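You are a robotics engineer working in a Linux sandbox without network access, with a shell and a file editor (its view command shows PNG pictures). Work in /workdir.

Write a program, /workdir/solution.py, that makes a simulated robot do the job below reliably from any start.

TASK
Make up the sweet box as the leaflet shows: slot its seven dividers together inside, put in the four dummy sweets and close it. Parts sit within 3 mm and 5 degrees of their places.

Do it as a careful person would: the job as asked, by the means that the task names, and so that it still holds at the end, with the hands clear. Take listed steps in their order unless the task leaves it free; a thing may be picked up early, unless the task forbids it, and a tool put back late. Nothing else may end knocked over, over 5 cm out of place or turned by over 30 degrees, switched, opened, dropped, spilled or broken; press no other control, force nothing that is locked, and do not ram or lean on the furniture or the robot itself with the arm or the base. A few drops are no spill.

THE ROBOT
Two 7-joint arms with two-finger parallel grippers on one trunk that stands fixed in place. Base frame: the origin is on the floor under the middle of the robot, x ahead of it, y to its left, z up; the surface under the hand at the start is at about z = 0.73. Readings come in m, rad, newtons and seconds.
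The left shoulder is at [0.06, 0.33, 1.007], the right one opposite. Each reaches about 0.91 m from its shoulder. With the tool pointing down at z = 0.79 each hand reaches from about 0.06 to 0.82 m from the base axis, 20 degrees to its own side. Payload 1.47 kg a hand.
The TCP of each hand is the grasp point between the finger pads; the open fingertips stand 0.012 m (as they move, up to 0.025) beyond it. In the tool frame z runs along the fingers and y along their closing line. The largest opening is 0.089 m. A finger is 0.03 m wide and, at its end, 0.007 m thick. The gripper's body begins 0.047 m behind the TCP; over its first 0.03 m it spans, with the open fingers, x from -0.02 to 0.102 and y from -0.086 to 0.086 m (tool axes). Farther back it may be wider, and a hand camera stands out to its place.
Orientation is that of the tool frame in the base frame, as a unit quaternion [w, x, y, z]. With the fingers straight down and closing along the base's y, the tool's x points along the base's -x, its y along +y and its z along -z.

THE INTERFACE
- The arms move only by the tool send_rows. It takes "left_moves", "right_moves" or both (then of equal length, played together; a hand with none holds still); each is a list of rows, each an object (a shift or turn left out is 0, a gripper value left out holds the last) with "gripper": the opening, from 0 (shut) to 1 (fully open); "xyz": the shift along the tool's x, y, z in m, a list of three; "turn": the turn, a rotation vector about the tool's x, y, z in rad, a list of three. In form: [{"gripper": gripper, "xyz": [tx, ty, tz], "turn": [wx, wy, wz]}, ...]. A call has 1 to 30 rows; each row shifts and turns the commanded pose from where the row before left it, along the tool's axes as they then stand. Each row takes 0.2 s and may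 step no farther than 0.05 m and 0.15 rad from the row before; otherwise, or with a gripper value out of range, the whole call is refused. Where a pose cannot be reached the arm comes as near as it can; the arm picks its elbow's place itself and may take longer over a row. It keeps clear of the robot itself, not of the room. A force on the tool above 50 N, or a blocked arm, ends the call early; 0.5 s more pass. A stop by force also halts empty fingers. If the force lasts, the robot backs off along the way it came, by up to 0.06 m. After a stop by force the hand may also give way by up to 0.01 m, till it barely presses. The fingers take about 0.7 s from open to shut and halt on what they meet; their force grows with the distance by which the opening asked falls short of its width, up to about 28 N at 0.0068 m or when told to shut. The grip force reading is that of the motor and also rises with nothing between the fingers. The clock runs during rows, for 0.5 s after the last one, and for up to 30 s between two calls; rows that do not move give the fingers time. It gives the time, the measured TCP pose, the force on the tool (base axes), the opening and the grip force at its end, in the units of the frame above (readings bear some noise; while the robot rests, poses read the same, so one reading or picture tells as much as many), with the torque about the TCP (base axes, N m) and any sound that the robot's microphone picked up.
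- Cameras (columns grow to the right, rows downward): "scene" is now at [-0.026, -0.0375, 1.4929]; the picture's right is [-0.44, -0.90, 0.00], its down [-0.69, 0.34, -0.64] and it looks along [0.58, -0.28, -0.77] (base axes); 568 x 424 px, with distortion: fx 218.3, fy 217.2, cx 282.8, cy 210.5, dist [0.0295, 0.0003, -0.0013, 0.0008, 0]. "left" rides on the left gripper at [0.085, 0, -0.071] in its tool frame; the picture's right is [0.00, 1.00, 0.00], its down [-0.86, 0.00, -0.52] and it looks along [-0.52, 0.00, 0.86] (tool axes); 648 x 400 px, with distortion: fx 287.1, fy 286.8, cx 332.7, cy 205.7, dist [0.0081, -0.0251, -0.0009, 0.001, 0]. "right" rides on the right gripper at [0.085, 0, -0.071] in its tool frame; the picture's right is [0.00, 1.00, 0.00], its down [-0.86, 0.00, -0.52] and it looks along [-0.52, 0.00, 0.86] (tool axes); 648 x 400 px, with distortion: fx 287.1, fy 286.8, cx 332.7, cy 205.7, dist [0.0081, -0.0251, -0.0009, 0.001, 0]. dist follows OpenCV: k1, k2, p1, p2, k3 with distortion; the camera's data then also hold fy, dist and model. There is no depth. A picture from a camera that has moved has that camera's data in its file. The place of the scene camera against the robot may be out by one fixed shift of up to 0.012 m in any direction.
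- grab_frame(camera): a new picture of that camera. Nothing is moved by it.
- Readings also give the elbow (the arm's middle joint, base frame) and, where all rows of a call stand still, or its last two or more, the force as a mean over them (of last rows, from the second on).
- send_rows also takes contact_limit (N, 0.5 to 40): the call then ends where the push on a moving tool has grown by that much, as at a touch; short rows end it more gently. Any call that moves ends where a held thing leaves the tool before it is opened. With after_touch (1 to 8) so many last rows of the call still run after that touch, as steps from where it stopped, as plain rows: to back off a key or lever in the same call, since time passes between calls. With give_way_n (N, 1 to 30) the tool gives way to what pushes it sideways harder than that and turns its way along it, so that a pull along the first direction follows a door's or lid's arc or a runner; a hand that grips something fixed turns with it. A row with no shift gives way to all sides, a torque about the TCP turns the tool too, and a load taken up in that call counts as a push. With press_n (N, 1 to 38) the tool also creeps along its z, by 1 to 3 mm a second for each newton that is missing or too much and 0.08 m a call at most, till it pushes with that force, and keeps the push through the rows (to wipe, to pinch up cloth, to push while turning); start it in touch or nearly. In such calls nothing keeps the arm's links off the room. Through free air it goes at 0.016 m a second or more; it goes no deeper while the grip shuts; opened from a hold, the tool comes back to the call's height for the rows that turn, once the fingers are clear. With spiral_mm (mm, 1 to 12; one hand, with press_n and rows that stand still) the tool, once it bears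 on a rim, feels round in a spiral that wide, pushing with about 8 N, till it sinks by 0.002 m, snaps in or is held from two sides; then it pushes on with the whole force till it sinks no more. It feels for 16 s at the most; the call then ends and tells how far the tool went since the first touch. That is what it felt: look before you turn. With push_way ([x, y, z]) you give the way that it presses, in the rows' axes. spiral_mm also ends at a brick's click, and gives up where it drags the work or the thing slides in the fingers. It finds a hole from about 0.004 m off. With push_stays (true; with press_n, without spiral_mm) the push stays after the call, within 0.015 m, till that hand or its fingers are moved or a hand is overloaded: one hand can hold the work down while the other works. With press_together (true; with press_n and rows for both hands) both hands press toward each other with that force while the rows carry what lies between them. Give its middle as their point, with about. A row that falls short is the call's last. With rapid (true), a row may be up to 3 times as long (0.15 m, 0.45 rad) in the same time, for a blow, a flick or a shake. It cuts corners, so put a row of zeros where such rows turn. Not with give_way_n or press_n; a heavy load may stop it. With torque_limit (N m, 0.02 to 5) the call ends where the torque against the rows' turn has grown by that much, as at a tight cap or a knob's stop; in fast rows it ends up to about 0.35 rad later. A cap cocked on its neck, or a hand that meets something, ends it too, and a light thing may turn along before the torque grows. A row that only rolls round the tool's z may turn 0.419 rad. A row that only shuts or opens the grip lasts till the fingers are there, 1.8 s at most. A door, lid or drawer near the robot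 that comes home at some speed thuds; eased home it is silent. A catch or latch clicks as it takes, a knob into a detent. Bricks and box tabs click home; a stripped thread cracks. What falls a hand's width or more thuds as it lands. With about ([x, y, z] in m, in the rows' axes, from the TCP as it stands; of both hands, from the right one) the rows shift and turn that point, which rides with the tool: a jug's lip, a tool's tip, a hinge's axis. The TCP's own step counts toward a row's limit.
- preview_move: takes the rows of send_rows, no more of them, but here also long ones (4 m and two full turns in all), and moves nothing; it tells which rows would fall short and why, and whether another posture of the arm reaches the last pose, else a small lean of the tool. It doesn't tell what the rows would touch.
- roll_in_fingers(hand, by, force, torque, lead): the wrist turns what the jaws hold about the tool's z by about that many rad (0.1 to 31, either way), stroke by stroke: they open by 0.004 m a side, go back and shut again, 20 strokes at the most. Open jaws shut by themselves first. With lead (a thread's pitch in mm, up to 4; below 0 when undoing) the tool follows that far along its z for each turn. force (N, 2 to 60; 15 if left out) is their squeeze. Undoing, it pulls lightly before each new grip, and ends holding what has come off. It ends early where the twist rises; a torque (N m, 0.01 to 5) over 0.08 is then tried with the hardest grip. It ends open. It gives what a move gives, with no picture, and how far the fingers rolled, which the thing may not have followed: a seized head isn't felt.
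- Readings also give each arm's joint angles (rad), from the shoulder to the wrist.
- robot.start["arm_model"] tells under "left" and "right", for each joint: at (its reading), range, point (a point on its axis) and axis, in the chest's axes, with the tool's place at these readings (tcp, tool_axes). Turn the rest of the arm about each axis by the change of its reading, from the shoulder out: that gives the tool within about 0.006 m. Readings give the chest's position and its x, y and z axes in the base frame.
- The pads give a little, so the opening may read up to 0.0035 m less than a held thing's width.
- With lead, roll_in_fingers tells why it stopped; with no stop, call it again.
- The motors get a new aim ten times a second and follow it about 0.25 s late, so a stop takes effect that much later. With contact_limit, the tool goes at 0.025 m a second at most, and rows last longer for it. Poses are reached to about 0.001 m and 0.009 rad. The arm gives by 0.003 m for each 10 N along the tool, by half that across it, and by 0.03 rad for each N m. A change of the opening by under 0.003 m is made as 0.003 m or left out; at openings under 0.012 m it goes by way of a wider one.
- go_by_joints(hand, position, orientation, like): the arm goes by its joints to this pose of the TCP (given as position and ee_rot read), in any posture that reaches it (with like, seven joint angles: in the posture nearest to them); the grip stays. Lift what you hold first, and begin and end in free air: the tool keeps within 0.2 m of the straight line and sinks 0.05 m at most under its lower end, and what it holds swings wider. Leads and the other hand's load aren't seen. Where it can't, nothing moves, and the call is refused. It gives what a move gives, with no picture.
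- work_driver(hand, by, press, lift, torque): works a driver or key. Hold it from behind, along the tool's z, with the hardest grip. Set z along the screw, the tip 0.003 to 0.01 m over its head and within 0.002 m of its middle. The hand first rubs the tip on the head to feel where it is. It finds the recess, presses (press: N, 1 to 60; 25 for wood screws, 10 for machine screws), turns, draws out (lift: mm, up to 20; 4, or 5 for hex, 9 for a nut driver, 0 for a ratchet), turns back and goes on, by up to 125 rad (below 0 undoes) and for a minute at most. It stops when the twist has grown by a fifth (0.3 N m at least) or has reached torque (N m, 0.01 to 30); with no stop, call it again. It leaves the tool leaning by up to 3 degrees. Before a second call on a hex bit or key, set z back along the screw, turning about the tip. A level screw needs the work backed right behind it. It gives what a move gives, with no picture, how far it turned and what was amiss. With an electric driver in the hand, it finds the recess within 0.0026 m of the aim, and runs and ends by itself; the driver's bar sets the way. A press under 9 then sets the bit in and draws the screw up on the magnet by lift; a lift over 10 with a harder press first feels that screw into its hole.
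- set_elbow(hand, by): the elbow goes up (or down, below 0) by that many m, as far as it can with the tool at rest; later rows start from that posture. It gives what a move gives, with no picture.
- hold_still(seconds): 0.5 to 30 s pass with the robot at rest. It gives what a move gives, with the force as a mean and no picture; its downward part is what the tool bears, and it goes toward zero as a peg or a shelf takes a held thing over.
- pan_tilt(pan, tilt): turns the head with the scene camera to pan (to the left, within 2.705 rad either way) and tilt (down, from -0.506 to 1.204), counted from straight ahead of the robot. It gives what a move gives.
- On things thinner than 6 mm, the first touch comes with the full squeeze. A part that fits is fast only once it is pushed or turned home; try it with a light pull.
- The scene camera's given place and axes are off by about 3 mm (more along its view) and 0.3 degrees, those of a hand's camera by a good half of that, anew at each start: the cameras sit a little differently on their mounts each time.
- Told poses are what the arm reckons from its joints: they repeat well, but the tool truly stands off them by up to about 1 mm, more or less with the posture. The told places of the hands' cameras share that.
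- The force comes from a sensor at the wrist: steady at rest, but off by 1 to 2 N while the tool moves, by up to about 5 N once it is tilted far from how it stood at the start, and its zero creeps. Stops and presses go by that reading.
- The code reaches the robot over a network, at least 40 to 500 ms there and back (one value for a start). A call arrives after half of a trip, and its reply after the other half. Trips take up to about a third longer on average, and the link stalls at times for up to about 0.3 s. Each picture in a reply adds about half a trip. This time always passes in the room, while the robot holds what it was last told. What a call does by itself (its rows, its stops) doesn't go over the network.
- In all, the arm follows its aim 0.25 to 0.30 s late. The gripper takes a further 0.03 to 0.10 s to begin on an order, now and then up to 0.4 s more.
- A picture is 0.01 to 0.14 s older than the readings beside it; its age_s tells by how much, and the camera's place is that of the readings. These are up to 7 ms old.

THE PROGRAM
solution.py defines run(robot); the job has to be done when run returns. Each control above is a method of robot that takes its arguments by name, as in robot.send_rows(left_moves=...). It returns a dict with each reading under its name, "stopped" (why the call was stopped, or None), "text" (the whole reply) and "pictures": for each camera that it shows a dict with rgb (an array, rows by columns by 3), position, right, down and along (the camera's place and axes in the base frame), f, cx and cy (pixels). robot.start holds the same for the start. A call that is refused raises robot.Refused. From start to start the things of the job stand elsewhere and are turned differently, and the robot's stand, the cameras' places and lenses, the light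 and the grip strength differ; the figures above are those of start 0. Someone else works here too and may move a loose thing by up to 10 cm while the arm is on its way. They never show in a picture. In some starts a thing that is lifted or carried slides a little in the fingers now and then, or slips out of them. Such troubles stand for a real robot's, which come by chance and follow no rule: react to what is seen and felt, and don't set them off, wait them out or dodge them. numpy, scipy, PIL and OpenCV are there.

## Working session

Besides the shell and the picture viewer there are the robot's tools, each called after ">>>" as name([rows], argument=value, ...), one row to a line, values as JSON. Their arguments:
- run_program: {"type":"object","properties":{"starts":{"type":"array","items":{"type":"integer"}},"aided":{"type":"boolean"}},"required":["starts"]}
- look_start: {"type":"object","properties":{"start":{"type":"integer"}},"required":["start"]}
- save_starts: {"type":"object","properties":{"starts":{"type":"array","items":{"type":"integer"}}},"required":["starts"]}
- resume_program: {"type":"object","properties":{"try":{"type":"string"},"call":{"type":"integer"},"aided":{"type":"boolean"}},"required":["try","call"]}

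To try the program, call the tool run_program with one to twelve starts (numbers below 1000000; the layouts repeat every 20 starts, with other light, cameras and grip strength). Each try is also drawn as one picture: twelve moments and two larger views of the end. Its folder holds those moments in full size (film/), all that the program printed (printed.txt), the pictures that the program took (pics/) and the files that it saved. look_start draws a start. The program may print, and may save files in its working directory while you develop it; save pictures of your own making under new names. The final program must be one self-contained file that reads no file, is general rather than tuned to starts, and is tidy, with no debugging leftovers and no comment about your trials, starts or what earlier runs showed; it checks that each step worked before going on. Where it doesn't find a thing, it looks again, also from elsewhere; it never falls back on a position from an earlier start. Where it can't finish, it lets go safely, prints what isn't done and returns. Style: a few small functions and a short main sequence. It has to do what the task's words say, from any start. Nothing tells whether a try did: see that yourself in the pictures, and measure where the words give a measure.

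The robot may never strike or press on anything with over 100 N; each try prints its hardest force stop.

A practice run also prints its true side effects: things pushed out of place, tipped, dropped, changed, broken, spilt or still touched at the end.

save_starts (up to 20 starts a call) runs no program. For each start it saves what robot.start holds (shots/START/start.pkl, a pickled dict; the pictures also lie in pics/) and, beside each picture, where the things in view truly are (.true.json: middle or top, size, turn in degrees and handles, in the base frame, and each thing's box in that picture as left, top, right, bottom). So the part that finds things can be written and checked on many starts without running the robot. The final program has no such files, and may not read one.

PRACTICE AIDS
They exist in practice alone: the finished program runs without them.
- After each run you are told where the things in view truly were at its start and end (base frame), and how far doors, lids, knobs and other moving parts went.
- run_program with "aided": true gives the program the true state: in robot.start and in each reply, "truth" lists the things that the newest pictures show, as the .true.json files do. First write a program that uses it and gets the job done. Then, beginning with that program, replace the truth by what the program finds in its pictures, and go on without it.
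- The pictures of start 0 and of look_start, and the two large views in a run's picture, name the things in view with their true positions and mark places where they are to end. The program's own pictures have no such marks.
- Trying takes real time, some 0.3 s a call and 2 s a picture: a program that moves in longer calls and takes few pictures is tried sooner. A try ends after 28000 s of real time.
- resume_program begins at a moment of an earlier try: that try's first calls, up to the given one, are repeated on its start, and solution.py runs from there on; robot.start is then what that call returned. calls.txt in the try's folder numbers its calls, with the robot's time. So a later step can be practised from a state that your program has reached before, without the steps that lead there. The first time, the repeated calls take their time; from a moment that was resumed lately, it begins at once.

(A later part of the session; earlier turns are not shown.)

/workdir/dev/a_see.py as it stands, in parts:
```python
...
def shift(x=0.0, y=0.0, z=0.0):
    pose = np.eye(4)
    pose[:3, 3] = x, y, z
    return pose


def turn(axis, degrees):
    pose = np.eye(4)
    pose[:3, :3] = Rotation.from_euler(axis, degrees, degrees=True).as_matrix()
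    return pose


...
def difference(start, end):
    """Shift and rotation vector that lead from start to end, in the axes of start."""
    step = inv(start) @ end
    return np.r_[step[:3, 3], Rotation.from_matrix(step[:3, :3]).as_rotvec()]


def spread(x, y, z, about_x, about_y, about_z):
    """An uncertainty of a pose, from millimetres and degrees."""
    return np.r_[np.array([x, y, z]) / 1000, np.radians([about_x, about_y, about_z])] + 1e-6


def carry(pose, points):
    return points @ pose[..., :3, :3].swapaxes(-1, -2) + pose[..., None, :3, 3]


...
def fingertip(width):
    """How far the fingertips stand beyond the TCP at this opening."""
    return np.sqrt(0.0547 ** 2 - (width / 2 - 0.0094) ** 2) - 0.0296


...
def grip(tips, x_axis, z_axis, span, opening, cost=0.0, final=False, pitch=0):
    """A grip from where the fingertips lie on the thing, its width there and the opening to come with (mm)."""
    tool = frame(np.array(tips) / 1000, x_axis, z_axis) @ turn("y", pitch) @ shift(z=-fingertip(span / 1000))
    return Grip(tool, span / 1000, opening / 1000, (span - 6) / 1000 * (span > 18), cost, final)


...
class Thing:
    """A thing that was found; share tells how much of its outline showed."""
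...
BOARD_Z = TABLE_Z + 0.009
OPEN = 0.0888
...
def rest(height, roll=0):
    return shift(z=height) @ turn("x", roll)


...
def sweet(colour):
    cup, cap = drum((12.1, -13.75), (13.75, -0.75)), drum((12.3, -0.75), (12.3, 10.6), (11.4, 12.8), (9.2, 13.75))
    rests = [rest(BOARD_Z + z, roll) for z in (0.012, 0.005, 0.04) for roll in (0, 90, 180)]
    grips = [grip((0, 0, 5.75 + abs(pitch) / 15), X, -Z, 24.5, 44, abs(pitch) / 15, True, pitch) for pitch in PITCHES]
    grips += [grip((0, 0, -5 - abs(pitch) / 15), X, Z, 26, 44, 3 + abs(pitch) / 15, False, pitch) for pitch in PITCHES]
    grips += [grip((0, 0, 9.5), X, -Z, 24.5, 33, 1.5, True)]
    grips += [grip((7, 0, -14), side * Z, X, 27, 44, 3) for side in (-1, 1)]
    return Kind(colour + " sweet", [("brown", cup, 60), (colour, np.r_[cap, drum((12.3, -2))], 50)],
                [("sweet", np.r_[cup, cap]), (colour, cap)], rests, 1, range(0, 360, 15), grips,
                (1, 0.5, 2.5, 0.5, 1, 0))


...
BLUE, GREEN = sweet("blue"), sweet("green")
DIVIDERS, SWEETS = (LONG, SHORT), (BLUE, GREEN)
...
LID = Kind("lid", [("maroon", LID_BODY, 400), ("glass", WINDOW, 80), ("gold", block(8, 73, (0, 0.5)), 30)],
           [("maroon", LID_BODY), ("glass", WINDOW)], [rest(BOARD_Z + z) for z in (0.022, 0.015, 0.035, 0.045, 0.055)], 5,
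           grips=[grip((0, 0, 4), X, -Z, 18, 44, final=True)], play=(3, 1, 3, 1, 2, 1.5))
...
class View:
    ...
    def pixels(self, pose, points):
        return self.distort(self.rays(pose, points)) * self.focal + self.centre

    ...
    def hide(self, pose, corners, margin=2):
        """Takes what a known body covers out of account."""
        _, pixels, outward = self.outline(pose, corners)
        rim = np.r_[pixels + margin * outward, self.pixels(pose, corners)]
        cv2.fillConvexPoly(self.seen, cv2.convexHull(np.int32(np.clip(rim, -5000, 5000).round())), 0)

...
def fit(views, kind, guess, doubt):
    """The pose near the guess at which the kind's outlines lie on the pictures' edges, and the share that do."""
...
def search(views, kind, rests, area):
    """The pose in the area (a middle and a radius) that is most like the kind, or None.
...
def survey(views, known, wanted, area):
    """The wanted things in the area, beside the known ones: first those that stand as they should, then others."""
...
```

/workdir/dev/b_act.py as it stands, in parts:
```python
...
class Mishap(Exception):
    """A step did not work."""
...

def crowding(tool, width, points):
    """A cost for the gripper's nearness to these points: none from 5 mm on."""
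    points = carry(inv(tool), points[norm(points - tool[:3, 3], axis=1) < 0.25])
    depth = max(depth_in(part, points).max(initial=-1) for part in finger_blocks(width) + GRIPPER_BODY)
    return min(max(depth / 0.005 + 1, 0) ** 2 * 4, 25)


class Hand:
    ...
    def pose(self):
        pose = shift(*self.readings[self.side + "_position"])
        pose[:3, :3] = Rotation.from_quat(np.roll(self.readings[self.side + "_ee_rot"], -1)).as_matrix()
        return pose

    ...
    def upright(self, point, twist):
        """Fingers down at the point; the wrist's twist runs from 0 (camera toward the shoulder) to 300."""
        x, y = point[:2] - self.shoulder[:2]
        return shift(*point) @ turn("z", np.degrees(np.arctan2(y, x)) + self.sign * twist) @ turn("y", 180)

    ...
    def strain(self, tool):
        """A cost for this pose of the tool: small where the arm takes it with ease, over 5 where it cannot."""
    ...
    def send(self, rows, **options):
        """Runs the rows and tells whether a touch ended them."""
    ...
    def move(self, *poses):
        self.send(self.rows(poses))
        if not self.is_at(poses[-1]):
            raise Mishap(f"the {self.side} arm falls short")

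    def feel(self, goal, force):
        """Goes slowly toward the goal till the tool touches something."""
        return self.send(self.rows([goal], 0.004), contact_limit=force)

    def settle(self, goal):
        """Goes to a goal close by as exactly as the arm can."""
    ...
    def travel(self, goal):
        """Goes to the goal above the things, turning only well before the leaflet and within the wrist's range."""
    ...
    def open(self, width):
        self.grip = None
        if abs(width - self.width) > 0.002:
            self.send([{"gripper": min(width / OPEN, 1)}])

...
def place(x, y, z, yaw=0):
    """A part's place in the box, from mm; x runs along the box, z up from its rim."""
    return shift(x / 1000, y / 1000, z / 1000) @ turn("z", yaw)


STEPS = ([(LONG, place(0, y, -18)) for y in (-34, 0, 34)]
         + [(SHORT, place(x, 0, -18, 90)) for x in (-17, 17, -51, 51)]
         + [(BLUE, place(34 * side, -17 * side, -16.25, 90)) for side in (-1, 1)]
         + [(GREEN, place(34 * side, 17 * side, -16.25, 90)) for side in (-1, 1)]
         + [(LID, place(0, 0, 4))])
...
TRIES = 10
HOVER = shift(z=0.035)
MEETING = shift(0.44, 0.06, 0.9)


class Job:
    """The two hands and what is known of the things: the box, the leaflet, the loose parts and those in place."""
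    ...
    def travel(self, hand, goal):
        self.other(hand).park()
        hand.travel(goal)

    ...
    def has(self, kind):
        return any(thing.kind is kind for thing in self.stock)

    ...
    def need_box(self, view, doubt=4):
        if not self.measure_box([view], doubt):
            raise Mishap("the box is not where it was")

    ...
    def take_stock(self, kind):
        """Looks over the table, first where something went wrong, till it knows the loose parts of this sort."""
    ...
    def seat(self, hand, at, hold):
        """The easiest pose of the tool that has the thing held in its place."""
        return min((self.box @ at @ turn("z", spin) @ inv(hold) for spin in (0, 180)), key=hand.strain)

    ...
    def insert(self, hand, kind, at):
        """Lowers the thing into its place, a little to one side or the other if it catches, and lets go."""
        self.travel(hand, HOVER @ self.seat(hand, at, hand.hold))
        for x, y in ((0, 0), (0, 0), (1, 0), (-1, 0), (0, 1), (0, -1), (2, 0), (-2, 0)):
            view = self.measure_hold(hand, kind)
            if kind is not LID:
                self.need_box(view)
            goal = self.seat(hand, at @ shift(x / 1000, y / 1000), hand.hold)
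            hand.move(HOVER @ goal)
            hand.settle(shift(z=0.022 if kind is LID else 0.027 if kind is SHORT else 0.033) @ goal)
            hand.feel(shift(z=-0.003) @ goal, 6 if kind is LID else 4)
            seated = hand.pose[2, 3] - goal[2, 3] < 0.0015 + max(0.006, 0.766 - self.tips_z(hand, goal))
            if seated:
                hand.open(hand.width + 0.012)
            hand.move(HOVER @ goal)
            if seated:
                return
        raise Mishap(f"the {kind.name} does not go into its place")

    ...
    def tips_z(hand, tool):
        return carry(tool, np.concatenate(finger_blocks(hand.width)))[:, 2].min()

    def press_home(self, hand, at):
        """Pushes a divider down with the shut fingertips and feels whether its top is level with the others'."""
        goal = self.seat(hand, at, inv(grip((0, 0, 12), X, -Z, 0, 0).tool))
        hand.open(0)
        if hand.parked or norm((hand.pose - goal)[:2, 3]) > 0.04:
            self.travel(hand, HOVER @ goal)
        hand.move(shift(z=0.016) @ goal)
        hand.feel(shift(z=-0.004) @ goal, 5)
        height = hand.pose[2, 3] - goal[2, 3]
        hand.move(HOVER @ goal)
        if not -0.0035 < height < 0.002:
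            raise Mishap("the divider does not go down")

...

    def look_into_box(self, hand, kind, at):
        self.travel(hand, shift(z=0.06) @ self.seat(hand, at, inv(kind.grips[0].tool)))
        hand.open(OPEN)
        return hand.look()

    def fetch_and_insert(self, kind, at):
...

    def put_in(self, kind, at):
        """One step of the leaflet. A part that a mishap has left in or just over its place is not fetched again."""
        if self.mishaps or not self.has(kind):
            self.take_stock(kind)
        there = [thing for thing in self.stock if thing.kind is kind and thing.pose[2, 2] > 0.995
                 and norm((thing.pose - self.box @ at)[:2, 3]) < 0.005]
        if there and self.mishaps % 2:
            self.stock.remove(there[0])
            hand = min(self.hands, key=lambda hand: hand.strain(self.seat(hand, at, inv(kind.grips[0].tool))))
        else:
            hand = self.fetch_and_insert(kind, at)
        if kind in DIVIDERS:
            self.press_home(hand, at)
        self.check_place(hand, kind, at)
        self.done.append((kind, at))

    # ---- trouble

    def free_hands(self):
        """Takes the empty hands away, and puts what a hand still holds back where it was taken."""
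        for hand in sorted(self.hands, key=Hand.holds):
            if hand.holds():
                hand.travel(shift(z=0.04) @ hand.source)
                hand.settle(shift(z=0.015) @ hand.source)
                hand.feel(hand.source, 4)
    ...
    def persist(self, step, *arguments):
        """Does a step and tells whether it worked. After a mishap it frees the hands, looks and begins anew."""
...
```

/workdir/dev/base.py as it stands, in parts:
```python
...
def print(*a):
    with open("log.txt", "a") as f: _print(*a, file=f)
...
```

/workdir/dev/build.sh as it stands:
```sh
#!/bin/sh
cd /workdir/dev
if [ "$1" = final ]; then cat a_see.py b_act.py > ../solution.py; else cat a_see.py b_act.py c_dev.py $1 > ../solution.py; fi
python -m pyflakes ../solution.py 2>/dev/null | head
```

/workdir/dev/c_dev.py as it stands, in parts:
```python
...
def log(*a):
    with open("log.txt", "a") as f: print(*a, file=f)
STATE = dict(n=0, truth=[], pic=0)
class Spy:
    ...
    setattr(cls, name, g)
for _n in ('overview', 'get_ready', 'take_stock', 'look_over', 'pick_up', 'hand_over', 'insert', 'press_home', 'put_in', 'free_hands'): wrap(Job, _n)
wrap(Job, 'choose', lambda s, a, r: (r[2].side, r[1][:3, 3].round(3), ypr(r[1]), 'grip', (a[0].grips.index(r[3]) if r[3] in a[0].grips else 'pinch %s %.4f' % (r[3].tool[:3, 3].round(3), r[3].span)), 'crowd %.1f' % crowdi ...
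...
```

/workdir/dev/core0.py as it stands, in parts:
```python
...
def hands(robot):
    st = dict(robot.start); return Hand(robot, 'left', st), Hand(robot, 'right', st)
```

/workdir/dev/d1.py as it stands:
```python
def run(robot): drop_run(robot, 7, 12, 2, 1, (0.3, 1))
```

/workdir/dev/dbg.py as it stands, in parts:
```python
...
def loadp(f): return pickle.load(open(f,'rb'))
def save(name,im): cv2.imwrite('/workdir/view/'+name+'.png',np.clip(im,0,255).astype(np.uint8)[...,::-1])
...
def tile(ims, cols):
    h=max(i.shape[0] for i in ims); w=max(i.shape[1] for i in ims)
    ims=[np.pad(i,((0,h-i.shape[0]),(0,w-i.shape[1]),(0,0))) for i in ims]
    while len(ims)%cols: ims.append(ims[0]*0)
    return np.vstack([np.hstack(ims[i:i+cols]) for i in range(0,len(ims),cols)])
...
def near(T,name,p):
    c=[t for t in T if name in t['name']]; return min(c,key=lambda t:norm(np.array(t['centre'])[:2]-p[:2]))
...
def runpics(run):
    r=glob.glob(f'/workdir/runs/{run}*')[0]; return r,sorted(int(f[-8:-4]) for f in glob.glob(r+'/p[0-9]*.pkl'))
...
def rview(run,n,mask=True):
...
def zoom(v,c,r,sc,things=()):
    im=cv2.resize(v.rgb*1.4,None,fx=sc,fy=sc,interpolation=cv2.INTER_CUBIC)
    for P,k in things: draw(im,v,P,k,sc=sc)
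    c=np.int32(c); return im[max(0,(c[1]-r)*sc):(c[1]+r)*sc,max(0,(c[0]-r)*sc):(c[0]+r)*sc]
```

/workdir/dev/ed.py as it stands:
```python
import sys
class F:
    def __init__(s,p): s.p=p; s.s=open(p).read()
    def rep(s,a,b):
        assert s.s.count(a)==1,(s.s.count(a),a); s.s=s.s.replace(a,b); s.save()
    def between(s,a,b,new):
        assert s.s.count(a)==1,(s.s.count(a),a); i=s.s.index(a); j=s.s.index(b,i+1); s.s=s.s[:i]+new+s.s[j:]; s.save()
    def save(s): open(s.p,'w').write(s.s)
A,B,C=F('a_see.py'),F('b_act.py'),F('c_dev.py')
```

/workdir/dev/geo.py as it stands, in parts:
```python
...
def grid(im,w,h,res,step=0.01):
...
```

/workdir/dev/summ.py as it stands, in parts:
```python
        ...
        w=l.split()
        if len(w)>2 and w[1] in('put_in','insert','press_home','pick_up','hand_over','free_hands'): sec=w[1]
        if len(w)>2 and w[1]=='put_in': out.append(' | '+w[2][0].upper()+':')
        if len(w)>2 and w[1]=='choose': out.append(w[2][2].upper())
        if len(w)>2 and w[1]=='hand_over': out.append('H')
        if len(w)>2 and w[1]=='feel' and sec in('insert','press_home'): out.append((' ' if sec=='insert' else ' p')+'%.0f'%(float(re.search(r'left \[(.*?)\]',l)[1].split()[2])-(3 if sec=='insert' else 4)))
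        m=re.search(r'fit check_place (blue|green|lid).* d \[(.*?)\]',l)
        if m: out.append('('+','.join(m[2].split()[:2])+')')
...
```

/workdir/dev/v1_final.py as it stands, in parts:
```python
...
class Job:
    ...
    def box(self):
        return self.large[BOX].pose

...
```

View /workdir/view/m.png

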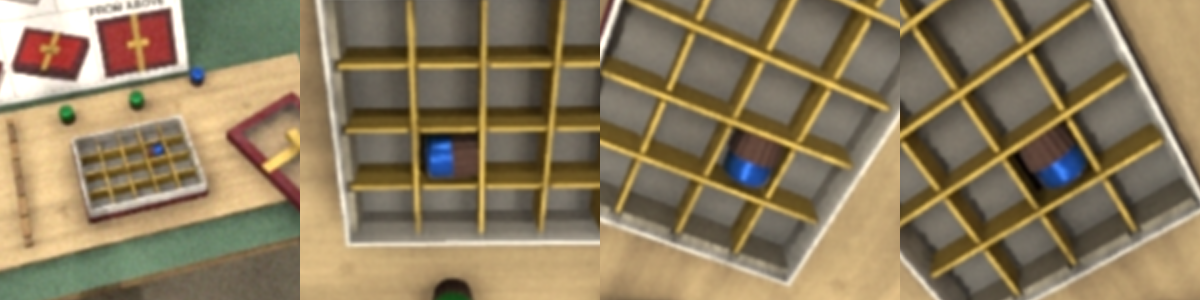

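```bash
cd /workdir/dev; sed -n '298,304p' ../runs/034_start26/calls.txt; cat > d.py <<'E'
def tr(robot, hand, f):
    robot.grab_frame(camera=hand.side)
    return [t for t in STATE['truth'] if f(t)][0]
def state(h): return f"tip {h.pose[2,3]-fingertip(h.width):.4f} w {h.width:.4f} gf {h.readings[h.side+'_grip_force']} F {h.readings[h.side+'_ft_force']}"
def run(robot):
    robot = Spy(robot); job = Job(robot); h = job.hands[1]; h.gains = 1; job.hands[0].gains = 1; h.free_x = 0.6
    h.open(0.04); h.travel(h.upright(np.array([0.48, -0.135, 0.85]), 60))
    f = lambda t: t['name'] == 'blue dummy sweet' and t['centre'][0] < .56
    for op, to, pitch, press in ((16, 13, 0, 0), (16, 0, 0, 6), (30, 0, 0, 4), (16, 12, 20, 0), (16, 12, -20, 0)):
        t = tr(robot, h, f); print('TRY', op, to, pitch, press, t['centre'], t['yaw'], t['tilt'])
        g = shift(0.4815 - np.sign(pitch) * -0.004, -0.1370, 0.758 + .015 * np.sin(np.radians(abs(pitch)))) @ turn('y', 180 + pitch) @ shift(z=-fingertip(op / 1000))
        h.open(op / 1000); h.move(shift(z=0.04) @ g); h.settle(shift(z=0.018) @ g)
        h.feel(g, 4); print('    touch', state(h)); at = h.pose
        try:
            if press: h.send([{'xyz': [0, 0, 0]}] * 5 + [{'gripper': to / 88.8}] + [{'xyz': [0, 0, 0]}] * 4, press_n=press)
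            else: h.send([{'gripper': to / 88.8}])
            print('    shut', state(h))
            h.move(shift(z=0.004) @ at, shift(z=0.01) @ at); t = tr(robot, h, f); print('    lifted', state(h), t['centre'], t['tilt'])
            h.move(shift(z=0.002) @ at)
        except Mishap as e: print('    ', e)
        h.open(0.02); h.move(shift(z=0.05) @ at)
E
./build.sh d.py
```

```text
298 417.9 s send_rows
299 418.9 s send_rows
300 419.9 s go_by_joints
301 420.1 s grab_frame
302 423.8 s send_rows
303 427.4 s send_rows
304 428.4 s send_rows
```

>>> resume_program(try="034_start26", call=301, aided=true)

```text
start 26: the program ran to its end; ended at 519 s after 86 calls; force stops 0; side effects: none; picture: runs/035_start26/film.png
truly, at the start (base frame, m): long divider middle [0.428, 0.13, 0.751], turned -90.0 degrees; long divider middle [0.536, 0.13, 0.751], turned -90.0 degrees; long divider middle [0.608, 0.13, 0.751], turned -90.0 degrees; short divider middle [0.392, 0.13, 0.751], turned -90.0 degrees; short divider middle [0.464, 0.13, 0.751], turned -90.0 degrees; short divider middle [0.5, 0.13, 0.751], turned -90.0 degrees; short divider middle [0.572, 0.13, 0.751], turned -90.0 degrees; green dummy sweet middle [0.6, -0.015, 0.753], turned 90.0 degrees; blue dummy sweet middle [0.625, -0.251, 0.753], turned -118.0 degrees; green dummy sweet middle [0.6, -0.135, 0.753], turned 90.0 degrees; blue dummy sweet middle [0.631, -0.092, 0.753], turned 164.0 degrees; window lid middle [0.43, -0.361, 0.758], turned 21.0 degrees; sweet box middle [0.465, -0.105, 0.755], turned -90.0 degrees; divider board middle [0.5, -0.105, 0.739], turned -90.0 degrees; sweet box leaflet middle [0.762, -0.037, 0.863], turned -91.0 degrees
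truly, at the end (base frame, m): long divider middle [0.431, -0.106, 0.754], turned -90.0 degrees; long divider middle [0.465, -0.106, 0.754], turned -90.0 degrees; long divider middle [0.499, -0.106, 0.754], turned -90.0 degrees; short divider middle [0.465, -0.055, 0.754], turned -180.0 degrees; short divider middle [0.465, -0.158, 0.754], turned -180.0 degrees; short divider middle [0.465, -0.089, 0.754], turned -180.0 degrees; short divider middle [0.465, -0.124, 0.754], turned -180.0 degrees; green dummy sweet middle [0.599, -0.015, 0.753], turned 90.0 degrees; blue dummy sweet middle [0.625, -0.251, 0.753], turned -117.0 degrees; green dummy sweet middle [0.6, -0.135, 0.753], turned 90.0 degrees; blue dummy sweet middle [0.484, -0.142, 0.755], turned 176.0 degrees; window lid middle [0.43, -0.361, 0.758], turned 21.0 degrees; sweet box middle [0.465, -0.106, 0.755], turned -90.0 degrees; divider board middle [0.5, -0.105, 0.739], turned -90.0 degrees; sweet box leaflet middle [0.762, -0.037, 0.863], turned -91.0 degrees
TRY 16 13 0 0 [0.484, -0.135, 0.755] -176.0 88
    touch tip 0.7677 w 0.0167 gf 0.0 F [0.3, -0.4, 1.3]
    shut tip 0.7683 w 0.0124 gf 0.0 F [0.0, 0.2, 2.0]
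    lifted tip 0.7766 w 0.0124 gf 0.0 F [0.5, -0.3, 0.0] [0.482, -0.134, 0.755] 86
TRY 16 0 0 6 [0.482, -0.134, 0.755] -178.0 86
    touch tip 0.7676 w 0.0157 gf 0.0 F [-0.3, -0.4, 1.0]
    shut tip 0.7681 w 0.0000 gf 16.1 F [-0.9, 0.3, 7.1]
     stopped in row 2 (right hand): the held thing left the tool; the commanded pose is now the measured one
TRY 30 0 0 4 [0.482, -0.137, 0.755] -179.0 97
    touch tip 0.7663 w 0.0300 gf 0.1 F [0.0, -0.1, 1.1]
     stopped in row 9 (right hand): the held thing left the tool; the commanded pose is now the measured one
TRY 16 12 20 0 [0.484, -0.142, 0.755] 176.0 97
    touch tip 0.7698 w 0.0159 gf 0.1 F [0.3, -0.3, 0.9]
    shut tip 0.7700 w 0.0119 gf 0.1 F [-0.1, -0.6, 0.2]
    lifted tip 0.7795 w 0.0119 gf 0.0 F [-0.2, -0.7, 0.1] [0.484, -0.142, 0.755] 97
TRY 16 12 -20 0 [0.484, -0.142, 0.755] 176.0 97
    touch tip 0.7696 w 0.0159 gf 0.1 F [-0.3, 0.0, 1.6]
    shut tip 0.7695 w 0.0119 gf 0.1 F [-0.2, 0.1, 0.5]
    lifted tip 0.7795 w 0.0119 gf 0.1 F [0.2, 0.2, 0.2] [0.484, -0.142, 0.755] 97
```

```bash
cd /workdir/dev
cat >> d_drop.py <<'E'


def misplace_run(robot, first, last, offsets):
    """lets the sweet go low over the grid, away from its cell"""
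    robot = Spy(robot); job = Job(robot)
    for h in job.hands:
        h.open(max(h.width, 0.02)); h.move(shift(z=max(0.9 - h.pose[2, 3], 0.001)) @ h.pose)
    job.persist(job.get_ready); job.done = STEPS[:first]
    real = Job.insert; st = dict(off=None)
    def insert(self, hand, kind, at):
        if st['off'] is None: return real(self, hand, kind, at)
        off, st['off'] = st['off'], None
        goal = self.seat(hand, place(*off) @ at if kind is LID else place(*off[:2], -16.25 + off[2], 90), hand.hold)
        self.travel(hand, HOVER @ goal); hand.move(shift(z=0.01) @ goal); hand.feel(goal, 4); hand.open(hand.width + 0.014)
        hand.move(HOVER @ goal); hand.open(OPEN); robot.grab_frame(camera=hand.side)
        name = {'lid': 'window lid'}.get(kind.name, kind.name.replace(' sweet', ' dummy sweet'))
        log(STATE['n'], 'DROP', off, [((carry(inv(self.box), np.array([t['centre']]))[0] * 1e3).round().astype(int).tolist(), t['yaw'], t['tilt']) for t in STATE['truth'] if t['name'] == name])
        raise Mishap('dropped')
    Job.insert = insert
    for (kind, at), off in zip(STEPS[first:last], offsets):
        st.update(off=off)
        if not job.persist(job.put_in, kind, at): log('GAVE UP'); break
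    job.persist(job.free_hands); log('END', STATE['n'])
E
echo 'TRIES = 5
def run(robot): misplace_run(robot, 7, 11, [(0, -17, 6), (12, 9, 27), (66, -40, 27), (17, -34, 27)])' > d1.py; cat d_drop.py d1.py > d.py; ./build.sh d.py
```

```text
(no output)
```

>>> resume_program(try="032_start26", call=248, aided=true)

```text
start 26: the program ran to its end; ended at 624 s after 163 calls; force stops 0; side effects: none; picture: runs/036_start26/film.png
truly, at the start (base frame, m): long divider middle [0.428, 0.13, 0.751], turned -90.0 degrees; long divider middle [0.536, 0.13, 0.751], turned -90.0 degrees; long divider middle [0.608, 0.13, 0.751], turned -90.0 degrees; short divider middle [0.392, 0.13, 0.751], turned -90.0 degrees; short divider middle [0.464, 0.13, 0.751], turned -90.0 degrees; short divider middle [0.5, 0.13, 0.751], turned -90.0 degrees; short divider middle [0.572, 0.13, 0.751], turned -90.0 degrees; green dummy sweet middle [0.6, -0.015, 0.753], turned 90.0 degrees; blue dummy sweet middle [0.625, -0.251, 0.753], turned -118.0 degrees; green dummy sweet middle [0.6, -0.135, 0.753], turned 90.0 degrees; blue dummy sweet middle [0.631, -0.092, 0.753], turned 164.0 degrees; window lid middle [0.43, -0.361, 0.758], turned 21.0 degrees; sweet box middle [0.465, -0.105, 0.755], turned -90.0 degrees; divider board middle [0.5, -0.105, 0.739], turned -90.0 degrees; sweet box leaflet middle [0.762, -0.037, 0.863], turned -91.0 degrees
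truly, at the end (base frame, m): long divider middle [0.431, -0.102, 0.754], turned -90.0 degrees; long divider middle [0.465, -0.102, 0.754], turned -90.0 degrees; long divider middle [0.499, -0.103, 0.754], turned -90.0 degrees; short divider middle [0.465, -0.051, 0.754], turned 180.0 degrees; short divider middle [0.465, -0.153, 0.754], turned 179.0 degrees; short divider middle [0.465, -0.085, 0.754], turned 179.0 degrees; short divider middle [0.465, -0.119, 0.754], turned 180.0 degrees; green dummy sweet middle [0.599, -0.015, 0.753], turned 90.0 degrees; blue dummy sweet middle [0.625, -0.251, 0.753], turned -117.0 degrees; green dummy sweet middle [0.6, -0.135, 0.753], turned 90.0 degrees; blue dummy sweet middle [0.481, -0.1, 0.756], turned -164.0 degrees; window lid middle [0.43, -0.361, 0.758], turned 21.0 degrees
50 mishap put_in dropped
72 mishap pick_up the blue sweet is not where it was
100 mishap take the fingers shut on nothing
131 mishap take the fingers shut on nothing
158 mishap take the fingers shut on nothing
Given up: the fingers shut on nothing
```

```bash
cd /workdir/dev; python summ.py 036
```

```text
036_start26  | B:R
    50 DROP (0, -17, 6) [([-148, -160, -19], -117.0, 0), ([0, -17, -16], -165.0, 0)] <50 put_in dropped> | B:R <72 pick_up the blue sweet is not where it was> | B:R <100 take the fingers shut on nothing> | B:L <131 take the fingers shut on nothing> | B:R <158 take the fingers shut on nothing> GAVE UP END 163
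```

```bash
cd /workdir/dev; grep -v 'fit sight\|jump\|measure_box\|green' ../runs/036_start26/log.txt | awk '$1>=50' | grep -E 'fit|choose|feel|take ' | cut -c1-200 | head -40; python - <<'E'
import json
for l in open('/workdir/runs/036_start26/trace.jsonl'):
    e=json.loads(l); r=e['r']
    if e['n'] in (98,99,100,129,130,131,156,157,158):
        h='left' if 'left_moves' in e['kw'] else 'right'
        print(e['n'],r[h+'_position'],r[h+'_gripper_width'],r[h+'_grip_force'],r[h+'_ft_force'])
E
```

```text
67    fit survey blue sweet q0.76 [ 0.4809 -0.1024  0.7567] [159.1  -0.4   1.1] d [ 3.6 -2.   5.7] [ 1.1 -0.4 -0.3] err [-0.1  0.6  0.7] T yaw -165.0 tilt 0
67    fit survey blue sweet q0.51 [ 0.4809 -0.1023  0.763 ] [58.3 -0.2 -2.1] d [-0.2 -0.6  2.5] [-0.5  0.6 -0. ] err [-0.1  0.7  7. ] T yaw -165.0 tilt 0
67   choose ('right', array([ 0.481, -0.102,  0.763]), array([163.3,   2.1,   0.3]), 'grip', 0, 'crowd 0.7', 'twist 46 strain 0.01')
72    fit pick_up blue sweet q0.48 [ 0.4802 -0.1005  0.7623] [163.1   2.3   0.7] d [ 1.2 -1.5 -0.7] [ 0.4  0.2 -0.1] err [-0.8  2.5  6.3] T yaw -165.0 tilt 0
91    fit survey blue sweet q0.69 [ 0.4808 -0.1022  0.757 ] [117.2   0.8   0.8] d [ 3.8 -1.9  6. ] [0.8 0.8 0.3] err [-0.2  0.8  1. ] T yaw -165.0 tilt 0
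91    fit survey blue sweet q0.69 [ 0.4805 -0.1019  0.7573] [67.7  0.5  3. ] d [ 0.4 -0.4 -2.2] [-0.8  0.5 -0.4] err [-0.5  1.1  1.3] T yaw -165.0 tilt 0
91   choose ('right', array([ 0.48 , -0.102,  0.757]), array([172.7,  -3. ,  -0.3]), 'grip', 10, 'crowd 4.3', 'twist 35 strain 0.02')
96    fit pick_up blue sweet q0.67 [ 0.4813 -0.1023  0.7556] [172.7  -3.   -0.5] d [-1.   0.3 -1.6] [-0.2  0.   0. ] err [ 0.3  0.7 -0.4] T yaw -165.0 tilt 0
98   feel True left [ 0.8 -0.   1.6] z 0.7916 F [-0.4, -0.2, 1.0] M [0.04, -0.06, 0.01]
100 MISHAP in take the fingers shut on nothing
119    fit survey blue sweet q0.80 [ 0.4812 -0.1029  0.7561] [159.7   1.1   0.6] d [ 3.6 -1.5  5.1] [0.6 1.1 0.2] err [0.2 0.1 0.1] T yaw -164.0 tilt 0
119    fit survey blue sweet q0.77 [ 0.481  -0.102   0.7562] [164.5  -2.6  -5.3] d [ 3.4 -1.8  3.1] [0.3 0.9 0.3] err [-0.   1.   0.2] T yaw -164.0 tilt 0
119   choose ('left', array([ 0.481, -0.102,  0.756]), array([179.4,  -1.1,  -5.8]), 'grip', 0, 'crowd 3.7', 'twist 47 strain 0.01')
127    fit pick_up blue sweet q0.67 [ 0.4825 -0.1013  0.7552] [179.5  -1.1  -5.7] d [-1.5 -0.7 -1. ] [0.1 0.  0. ] err [ 1.5  1.7 -0.8] T yaw -164.0 tilt 0
129   feel False left [-0.4 -0.9 -0. ] z 0.7859 F [0.2, -0.1, 0.2] M [0.01, 0.03, 0.0]
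131 MISHAP in take the fingers shut on nothing
149    fit survey blue sweet q0.74 [ 0.4818 -0.1011  0.7561] [-158.6    1.2    1.7] d [ 2.2 -1.6  5.1] [1.7 1.2 0.1] err [ 0.8 -0.1  0.1] T yaw -164.0 tilt 0
149    fit survey blue sweet q0.72 [ 0.4811 -0.1015  0.7562] [-160.3   -5.1    2.3] d [ 2.6 -1.   3.7] [ 1.7  1.  -0.8] err [ 0.1 -0.5  0.2] T yaw -164.0 tilt 0
149   choose ('right', array([ 0.481, -0.102,  0.756]), array([-175.3,   -4.3,    3.5]), 'grip', 10, 'crowd 6.3', 'twist 24 strain 0.05')
154    fit pick_up blue sweet q0.70 [ 0.4822 -0.1011  0.7546] [-175.4   -4.3    3.5] d [-1.3 -0.4 -1.5] [ 0.   0.1 -0.1] err [ 1.2 -0.1 -1.4] T yaw -164.0 tilt 0
156   feel False left [-0.3 -0.6  1.3] z 0.7903 F [-0.3, -0.9, 2.8] M [0.1, -0.05, 0.01]
158 MISHAP in take the fingers shut on nothing
98 [0.4839, -0.1029, 0.7916] 0.0332 0.1 [-0.4, -0.2, 1.0]
99 [0.4843, -0.1031, 0.793] 0.0192 2.4 [0.5, -0.5, 3.5]
100 [0.4842, -0.1031, 0.7929] 0.0192 2.2 [0.4, -0.6, 3.4]
129 [0.4827, -0.1034, 0.7859] 0.0435 0.1 [0.2, -0.1, 0.2]
130 [0.4829, -0.1032, 0.7864] 0.0348 21.3 [0.1, -0.8, 1.4]
131 [0.4828, -0.1032, 0.7865] 0.0348 21.8 [0.1, -0.8, 1.3]
156 [0.4843, -0.0982, 0.7903] 0.0332 0.2 [-0.3, -0.9, 2.8]
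157 [0.4854, -0.0968, 0.7922] 0.0213 5.3 [-0.9, -0.5, 6.4]
158 [0.4854, -0.0968, 0.7922] 0.0213 5.3 [-0.8, -0.5, 6.5]
```

```bash
cd /workdir/dev; python - <<'E'
from ed import *
A.rep("""    grips += [grip((0, 0, 9.5), X, -Z, 24.5, 33, 1.5, True)]
""","")
E
echo 'TRIES = 5
def run(robot): misplace_run(robot, 7, 11, [(14, 3, 25), (51, -17, 25), (60, -43, 27), (9, 22, 27)])' > d1.py; cat d_drop.py d1.py > d.py; ./build.sh d.py
```

```text
(no output)
```

>>> resume_program(try="032_start26", call=248, aided=true)

```text
start 26: the program ran to its end; ended at 909 s after 385 calls; force stops 0; side effects: none; picture: runs/037_start26/film.png
truly, at the start (base frame, m): long divider middle [0.428, 0.13, 0.751], turned -90.0 degrees; long divider middle [0.536, 0.13, 0.751], turned -90.0 degrees; long divider middle [0.608, 0.13, 0.751], turned -90.0 degrees; short divider middle [0.392, 0.13, 0.751], turned -90.0 degrees; short divider middle [0.464, 0.13, 0.751], turned -90.0 degrees; short divider middle [0.5, 0.13, 0.751], turned -90.0 degrees; short divider middle [0.572, 0.13, 0.751], turned -90.0 degrees; green dummy sweet middle [0.6, -0.015, 0.753], turned 90.0 degrees; blue dummy sweet middle [0.625, -0.251, 0.753], turned -118.0 degrees; green dummy sweet middle [0.6, -0.135, 0.753], turned 90.0 degrees; blue dummy sweet middle [0.631, -0.092, 0.753], turned 164.0 degrees; window lid middle [0.43, -0.361, 0.758], turned 21.0 degrees; sweet box middle [0.465, -0.105, 0.755], turned -90.0 degrees; divider board middle [0.5, -0.105, 0.739], turned -90.0 degrees; sweet box leaflet middle [0.762, -0.037, 0.863], turned -91.0 degrees
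truly, at the end (base frame, m): long divider middle [0.431, -0.105, 0.754], turned -90.0 degrees; long divider middle [0.465, -0.105, 0.754], turned -90.0 degrees; long divider middle [0.499, -0.105, 0.754], turned -90.0 degrees; short divider middle [0.465, -0.053, 0.754], turned -180.0 degrees; short divider middle [0.465, -0.155, 0.754], turned -180.0 degrees; short divider middle [0.465, -0.087, 0.754], turned -180.0 degrees; short divider middle [0.465, -0.121, 0.754], turned -180.0 degrees; green dummy sweet middle [0.482, -0.137, 0.756], turned 102.0 degrees; blue dummy sweet middle [0.448, -0.139, 0.756], turned -24.0 degrees; green dummy sweet middle [0.451, -0.073, 0.756], turned 9.0 degrees; blue dummy sweet middle [0.481, -0.07, 0.756], turned -98.0 degrees; window lid middle [0.43, -0.361, 0.758], turned 21.0 degrees; sweet box middle [0.465, -0.104, 0.755], turned -90.0 degrees
50 mishap put_in dropped
117 mishap put_in dropped
184 mishap put_in dropped
246 mishap put_in dropped
267 mishap pick_up the green sweet is not where it was
291 mishap pick_up the green sweet is not where it was
315 mishap pick_up the green sweet is not where it was
381 mishap put_in the green sweet does not sit in its place
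Given up: the green sweet does not sit in its place
```

```bash
cd /workdir/dev; python summ.py 037
```

```text
037_start26  | B:R
    50 DROP (14, 3, 25) [([15, 3, 8], -78.0, 0), ([11, -167, -19], 164.0, 0)] <50 put_in dropped> | B:R 4(-1.1,0.7) | B:R
    117 DROP (51, -17, 25) [([-35, 16, -17], -24.0, 0), ([50, -17, 7], -161.0, 0)] <117 put_in dropped> | B:R 5(-0.4,-0.4) | G:R
    184 DROP (60, -43, 27) [([60, -43, 8], 110.0, 0), ([-32, -136, -19], 90.0, 0)] <184 put_in dropped> | G:R 3(-0.6,-0.8) | G:R
    246 DROP (9, 22, 27) [([-34, -17, -16], 102.0, 0), ([-2, 16, -4], 123.0, 47)] <246 put_in dropped> | G:R <267 pick_up the green sweet is not where it was> | G:R <291 pick_up the green sweet is not where it was> | G:R <315 pick_up the green sweet is not where it was> | G:L 12 6(-2.8,2.8) <381 put_in the green sweet does not sit in its place> GAVE UP END 385
```

```bash
cd /workdir/dev; grep -v 'fit sight\|jump\|measure_box' ../runs/037_start26/log.txt | awk '$1>=246' | grep -E 'fit|choose|feel|take ' | cut -c1-200 | head -60; python - <<'E'
from dbg import *
ims=[]
for n in [n for n in runpics('037')[1] if n>252][:4]:
    v,d=rview('037',n); T=near(d['truth'],'green',np.array([.45,-.105])); P=shift(*T['centre'])
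    c=v.pixels(P,np.zeros((1,3)))[0]; ims.append(zoom(v,c,75,2))
save('m',tile(ims,4))
E
```

```text
262    fit survey green sweet q0.55 [ 0.4489 -0.1087  0.7641] [-113.     0.9    1. ] d [-2.  -3.5 13.1] [1.  0.9 0.3] err [ 0.9 -3.7 -3.9] T yaw 123.0 tilt 47
262    fit survey green sweet q0.60 [ 0.4479 -0.1089  0.7661] [-112.2   -1.3   -0.7] d [1.9 0.6 1.6] [ 0.3  0.2 -0.1] err [-0.1 -3.9 -1.9] T yaw 123.0 tilt 47
262   choose ('right', array([ 0.448, -0.109,  0.766]), array([97.8,  0.8,  1.2]), 'grip', 0, 'crowd 0.0', 'twist 112 strain 0.10')
267    fit pick_up green sweet q0.24 [ 0.448  -0.1057  0.7654] [97.8  0.4  0.8] d [ 3.2 -0.6 -0.7] [-0.4 -0.3  0.1] err [-0.  -0.7 -2.6] T yaw 123.0 tilt 47
286    fit survey green sweet q0.54 [ 0.4488 -0.1092  0.764 ] [77.9 -0.1 -1.7] d [ 1.5  2.9 13. ] [-1.7 -0.1 -0.2] err [ 0.8 -4.2 -4. ] T yaw 123.0 tilt 47
286    fit survey green sweet q0.66 [ 0.4481 -0.1092  0.7651] [-117.5   -1.     0.1] d [2.1 0.9 0.7] [ 0.7 -0.1 -0.8] err [ 0.1 -4.2 -2.9] T yaw 123.0 tilt 47
286   choose ('right', array([ 0.448, -0.109,  0.765]), array([122.5,   0.6,   0.8]), 'grip', 0, 'crowd 0.3', 'twist 88 strain 0.04')
291    fit pick_up green sweet q0.31 [ 0.4486 -0.1119  0.7646] [122.4   0.3   1. ] d [-2.5  1.  -0.5] [ 0.2 -0.3 -0. ] err [ 0.6 -6.9 -3.4] T yaw 123.0 tilt 47
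310    fit survey green sweet q0.60 [ 0.4481 -0.1089  0.7646] [-125.9   -0.     0.8] d [ 0.7 -5.2 13.6] [ 0.8 -0.  -0.3] err [ 0.1 -3.9 -3.4] T yaw 123.0 tilt 47
310    fit survey green sweet q0.62 [ 0.4477 -0.1086  0.765 ] [-108.5    0.9   -2.3] d [2.8 0.6 0.9] [1.1 0.  1.1] err [-0.3 -3.6 -3. ] T yaw 123.0 tilt 47
310   choose ('right', array([ 0.448, -0.109,  0.765]), array([101.5,  -2. ,   1.6]), 'grip', 0, 'crowd 0.1', 'twist 107 strain 0.08')
315    fit pick_up green sweet q0.39 [ 0.448  -0.1085  0.7655] [101.4  -2.    1.3] d [ 0.  -0.3  0.4] [-0.3 -0.  -0. ] err [ 0.  -3.5 -2.5] T yaw 123.0 tilt 47
334    fit survey green sweet q0.54 [ 0.4482 -0.1096  0.7644] [-111.4   -0.1    1.1] d [ 1.7 -4.2 13.4] [ 1.1 -0.1 -0.3] err [ 0.2 -4.6 -3.6] T yaw 123.0 tilt 47
334    fit survey green sweet q0.52 [ 0.4474 -0.1089  0.7653] [-134.4    1.2   -4.1] d [ 3.5 -1.3  1.6] [0.4 0.1 0.3] err [-0.6 -3.9 -2.7] T yaw 123.0 tilt 47
334   choose ('left', array([ 0.447, -0.109,  0.765]), array([-74.4,   4.1,  -1. ]), 'grip', 0, 'crowd 0.2', 'twist 155 strain 0.36')
342    fit pick_up green sweet q0.67 [ 0.4474 -0.108   0.7635] [-74.4   4.3  -0.8] d [-0.7  0.3 -1.8] [ 0.3  0.2 -0. ] err [-0.6 -3.  -4.5] T yaw 123.0 tilt 47
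344   feel False left [-0.   0.3 -0.1] z 0.7941 F [0.1, -0.2, -0.9] M [0.03, 0.02, -0.01]
346   take 0.0267 21.4 F [-0.1, -0.3, -0.9]
351    fit measure_hold green sweet q0.83 [ 0.45   -0.0694  0.7927] [-179.7   -0.7   -0.1] d [-2.8 -0.4  0.8] [-0.  -0.5  0. ] err [ 0.   2.6 -3.3] T yaw 16.0 tilt 42
362   feel True left [-0.1  0.2 15.4] z 0.7983 F [0.1, -0.3, -0.8] M [0.05, 0.04, -0.01]
365    fit measure_hold green sweet q0.91 [ 0.4489 -0.0689  0.7897] [-179.7    0.2    0.1] d [-1.2 -0.5 -1.2] [ 0.   0.2 -0. ] err [ 0.9  3.1 -4.3] T yaw 17.0 tilt 42
375   feel True left [ 0.  -0.2  9. ] z 0.7931 F [0.2, -0.5, -0.3] M [0.03, 0.0, -0.01]
381    fit check_place green sweet q0.83 [ 0.4509 -0.0721  0.7566] [-179.6   -0.3    0.4] d [-2.8  2.8  0.7] [ 0.4 -0.3  0.1] err [-0.1  0.9  0.6] T yaw 9.0 tilt 0
```

View /workdir/view/m.png

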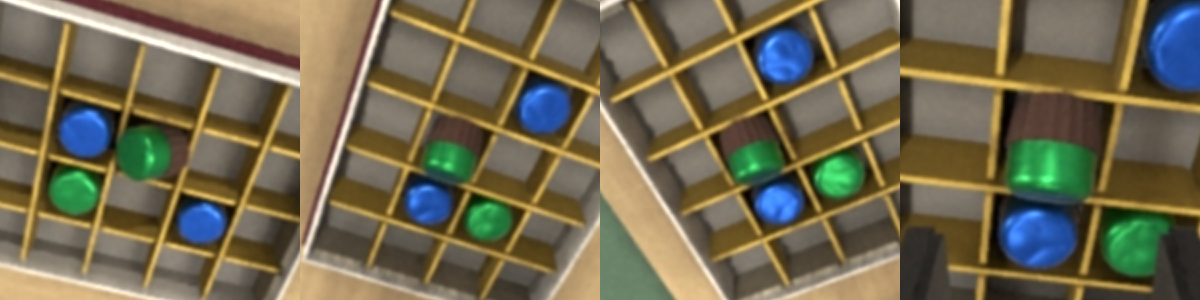

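```bash
cd /workdir/dev; python - <<'E'
from ed import *
A.rep("""    rests = [rest(BOARD_Z + z, roll) for z in (0.012, 0.005, 0.04) for roll in (0, 90, 180)]
""","""    rests = [rest(BOARD_Z + z, roll) for z in (0.012, 0.005, 0.04) for roll in (0, 90, 180)]
    rests += [rest(BOARD_Z + 0.03, roll) for roll in (35, 65, 115, 145)]
""")
A.rep("(colour, cap)], rests, 1, range","(colour, cap)], rests, 6, range")
E
cat > t23.py <<'E'
from dbg import *
from collections import Counter
def case(run,ns,kind,spot,box=None):
    vs=[rview(run,n) for n in ns]; T=near(vs[1][1]['truth'],kind.name.split()[0]+' dummy',np.array(spot)); B=[t for v,d in vs for t in d['truth'] if t['name']=='sweet box']
    views=[v for v,_ in vs]
    for v in views:
        if B: v.box=shift(*B[0]['centre'][:2],.772)@turn('z',B[0]['yaw'])
    known=[Thing(BLUE,shift(*t['centre'])) for t in vs[1][1]['truth'] if 'dummy' in t['name'] and t is not T]
    t0=time.time(); r=survey(views,known,Counter([kind]),(np.array(spot),.1))
    print(run,ns[0],'T tilt',T['tilt'],[(((t.pose[:3,3]-T['centre'])*1e3).round(1),'tilt %.0f q %.2f'%(np.degrees(np.arccos(t.pose[2,2])),t.share)) for t in r],'%.1fs'%(time.time()-t0))
def trip(run,after,k=1):
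    r,ns=runpics(run); ns=[n for n in ns if n>after and loadp(f'{r}/p{n:04d}.pkl')['pic']['rgb'].shape[1]>600]; return ns[:3]
for a in (252,272,296,320): case('037',trip('037',a),GREEN,(.448,-.105))
for a in (53,77,101,125): case('034',trip('034',a),BLUE,(.484,-.135))
case('037',trip('037',56),BLUE,(.462,-.09)); case('037',trip('037',122),BLUE,(.48,-.055))
for a in (55,77): case('036',trip('036',a),BLUE,(.481,-.102))
import re
for run in ('032_start7','032_start19','032_start38'):
    for l in open(runpics(run)[0]+'/log.txt'):
        if 'fit survey' in l and 'sweet' in l and not l.strip().endswith('tilt 0'):
            n=int(l.split()[0]); p=[float(x) for x in re.search(r'\[(.*?)\]',l)[1].split()]; ns=[k for k in runpics(run)[1] if k<=n][-3:]
            case(run,ns,BLUE if 'blue' in l else GREEN,p[:2])
E
python t23.py
```

```text
037 254 T tilt 47 [(array([0.2, 2.5, 1.5]), 'tilt 73 q 0.73')] 2.6s
037 278 T tilt 47 [(array([ 0.1,  0.6, -0.6]), 'tilt 54 q 0.98')] 2.3s
037 302 T tilt 47 [(array([-0.4,  0.9,  0.1]), 'tilt 56 q 0.96')] 2.3s
037 326 T tilt 47 [(array([-0.7,  0.7,  0.2]), 'tilt 55 q 0.91')] 2.5s
034 58 T tilt 88 [(array([ 0.5, -2.2, -1.8]), 'tilt 75 q 0.55')] 2.6s
034 82 T tilt 88 [(array([-2. , -3.3,  1.3]), 'tilt 71 q 0.47')] 2.5s
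034 106 T tilt 88 [(array([ 0.5, -3.4, -2.7]), 'tilt 72 q 0.49')] 2.4s
034 130 T tilt 88 [] 3.5s
037 59 T tilt 0 [(array([ 0.7,  0.1, -0.3]), 'tilt 0 q 0.89')] 0.4s
037 126 T tilt 0 [(array([ 0.2,  0.5, -0.2]), 'tilt 1 q 0.82')] 2.0s
036 59 T tilt 0 [(array([-2.3,  0.9,  0.9]), 'tilt 38 q 0.69')] 2.3s
036 83 T tilt 0 [(array([-1.2,  2.4,  1.7]), 'tilt 42 q 0.74')] 2.4s
032_start7 290 T tilt 180 [(array([ 1.1, -0.4,  0.4]), 'tilt 177 q 1.00')] 2.3s
032_start19 287 T tilt 180 [(array([-0.5,  0.8,  0. ]), 'tilt 179 q 0.99')] 1.9s
032_start38 325 T tilt 84 [(array([-0.5, -0.7, -1.2]), 'tilt 88 q 0.96')] 2.3s
032_start38 325 T tilt 84 [(array([-0.5, -0.7, -1.2]), 'tilt 88 q 0.96')] 2.2s
```

```bash
cd /workdir/dev; python - <<'E'
from ed import *
B.between("    def press_home(self, hand, at):","    def look_into_box",'''    def touch_grid(self, hand, at, width):
        """Sets the fingertips down over a part's place; tells whether they come to rest at the top of the grid."""
        tips = grip((0, 0, 1000 * (GRID_TOP - at[2, 3])), X, -Z, 1000 * width, 0)
        goal = self.seat(hand, at, inv(tips.tool))
        hand.open(width)
        if norm((hand.pose - goal)[:2, 3]) > 0.04 or difference(hand.pose, goal)[5] ** 2 > 0.25:
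            self.travel(hand, HOVER @ goal)
        hand.move(shift(z=0.016) @ goal)
        hand.feel(shift(z=-0.004) @ goal, 5)
        return -0.0035 < hand.pose[2, 3] - goal[2, 3] < 0.002

    def press_home(self, hand, at):
        """Pushes a divider down with the shut fingertips."""
        level = self.touch_grid(hand, at, 0)
        hand.move(HOVER @ hand.pose)
        if not level:
            raise Mishap("the divider does not go down")

    def centre(self, hand, at):
        """Shuts the fingertips loosely round the top of a sweet, which slides it to the middle of its cell."""
        self.touch_grid(hand, at, 0.032)
        hand.open(0.0255)
        hand.open(0.032)
        hand.move(HOVER @ hand.pose)

    def misfit(self, hand, kind, at):
        """Looks how far the thing is from its place, in that place's axes; a long way if it does not show there."""
        view = self.look_into_box(hand, kind, at)
        if kind is not LID:
            self.need_box(view)
        for other, its_place in self.done * (kind in DIVIDERS):
            view.hide(self.box @ its_place, other.corners, 0)
        pose, share = fit([view], kind, self.box @ at, spread(2, 2, 1, 2, 2, 2))
        return difference(self.box @ at, pose) if share > 0.4 else np.ones(6)

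    def finish(self, hand, kind, at):
        """Sets a part that is in its place quite right, and checks it."""
        if kind in DIVIDERS:
            self.press_home(hand, at)
        error = self.misfit(hand, kind, at)
        for _ in range(2):
            if kind in SWEETS and 0.0015 < abs(error[:2]).max() < 0.005:
                self.centre(hand, at @ turn("z", 90 * (abs(error[0]) > abs(error[1]))))
                error = self.misfit(hand, kind, at)
        if not is_small(error, 0.003):
            raise Mishap(f"the {kind.name} does not sit in its place")

''')
B.between("    def put_in(self, kind, at):","    # ---- trouble",'''    def put_in(self, kind, at):
        """One step of the leaflet. A part that a mishap has left near enough to its place is not fetched again."""
        hand = min(self.hands, key=lambda hand: hand.strain(self.seat(hand, at, inv(kind.grips[0].tool))))
        if self.mishaps % 2 == 0 or not is_small(self.misfit(hand, kind, at), 0.005):
            if self.mishaps or not self.has(kind):
                self.take_stock(kind)
            hand = self.fetch_and_insert(kind, at)
        self.finish(hand, kind, at)
        self.done.append((kind, at))
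        self.stock = [thing for thing in self.stock if thing.kind is not kind
                      or norm((thing.pose - self.box @ at)[:3, 3]) > 0.012]

''')
B.rep('''def crowding(tool''','''def is_small(error, distance):
    return norm(error[:3]) < distance and norm(error[3:]) < np.radians(5)


def crowding(tool''')
B.rep("HOVER = shift(z=0.035)\n","HOVER = shift(z=0.035)\nGRID_TOP = -0.006\n")
B.rep("0.766 - self.tips_z(hand, goal)","self.box[2, 3] + GRID_TOP - self.tips_z(hand, goal)")
C.rep("'insert', 'press_home', 'put_in'","'insert', 'press_home', 'centre', 'put_in'")
S=F('summ.py'); S.rep("fit check_place (blue","fit misfit (blue"); S.rep("'hand_over','free_hands'): sec","'hand_over','free_hands','centre'): sec"); S.rep("        if len(w)>2 and w[1]=='hand_over': out.append('H')\n","        if len(w)>2 and w[1]=='hand_over': out.append('H')\n        if len(w)>2 and w[1]=='centre': out.append(' C')\n")
E
grep -h 'fit check_place' ../runs/032*/log.txt ../runs/021*/log.txt | python -c "
import sys,re,numpy as np
from collections import defaultdict
D=defaultdict(list)
for l in sys.stdin:
    m=re.search(r'check_place (\w+).* q(\S+) .* d \[(.*?)\] \[(.*?)\]',l); D[m[1]].append([float(m[2]),np.linalg.norm([float(x) for x in m[3].split()]),abs(float(m[3].split()[2])),np.linalg.norm([float(x) for x in m[4].split()])])
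for k,v in D.items(): v=np.array(v); print(k,len(v),'q min',v[:,0].min(),'max d,z,rot',v[:,1:].max(0).round(1),np.sort(v[:,1])[-4:].round(1),np.sort(v[:,3])[-4:].round(1))
"
```

```text
long 24 q min 0.89 max d,z,rot [0.9 0.3 1.9] [0.7 0.7 0.8 0.9] [1.6 1.7 1.8 1.9]
short 29 q min 0.75 max d,z,rot [0.9 0.1 2.4] [0.8 0.9 0.9 0.9] [2.3 2.3 2.4 2.4]
blue 8 q min 0.66 max d,z,rot [2.6 0.9 1.1] [1.1 1.3 2.5 2.6] [0.6 0.8 0.9 1.1]
green 8 q min 0.6 max d,z,rot [1.1 0.9 1.1] [0.9 0.9 1.  1.1] [0.6 0.6 1.  1.1]
lid 4 q min 0.93 max d,z,rot [1.5 1.3 0.2] [1.2 1.2 1.4 1.5] [0.1 0.1 0.1 0.2]
```

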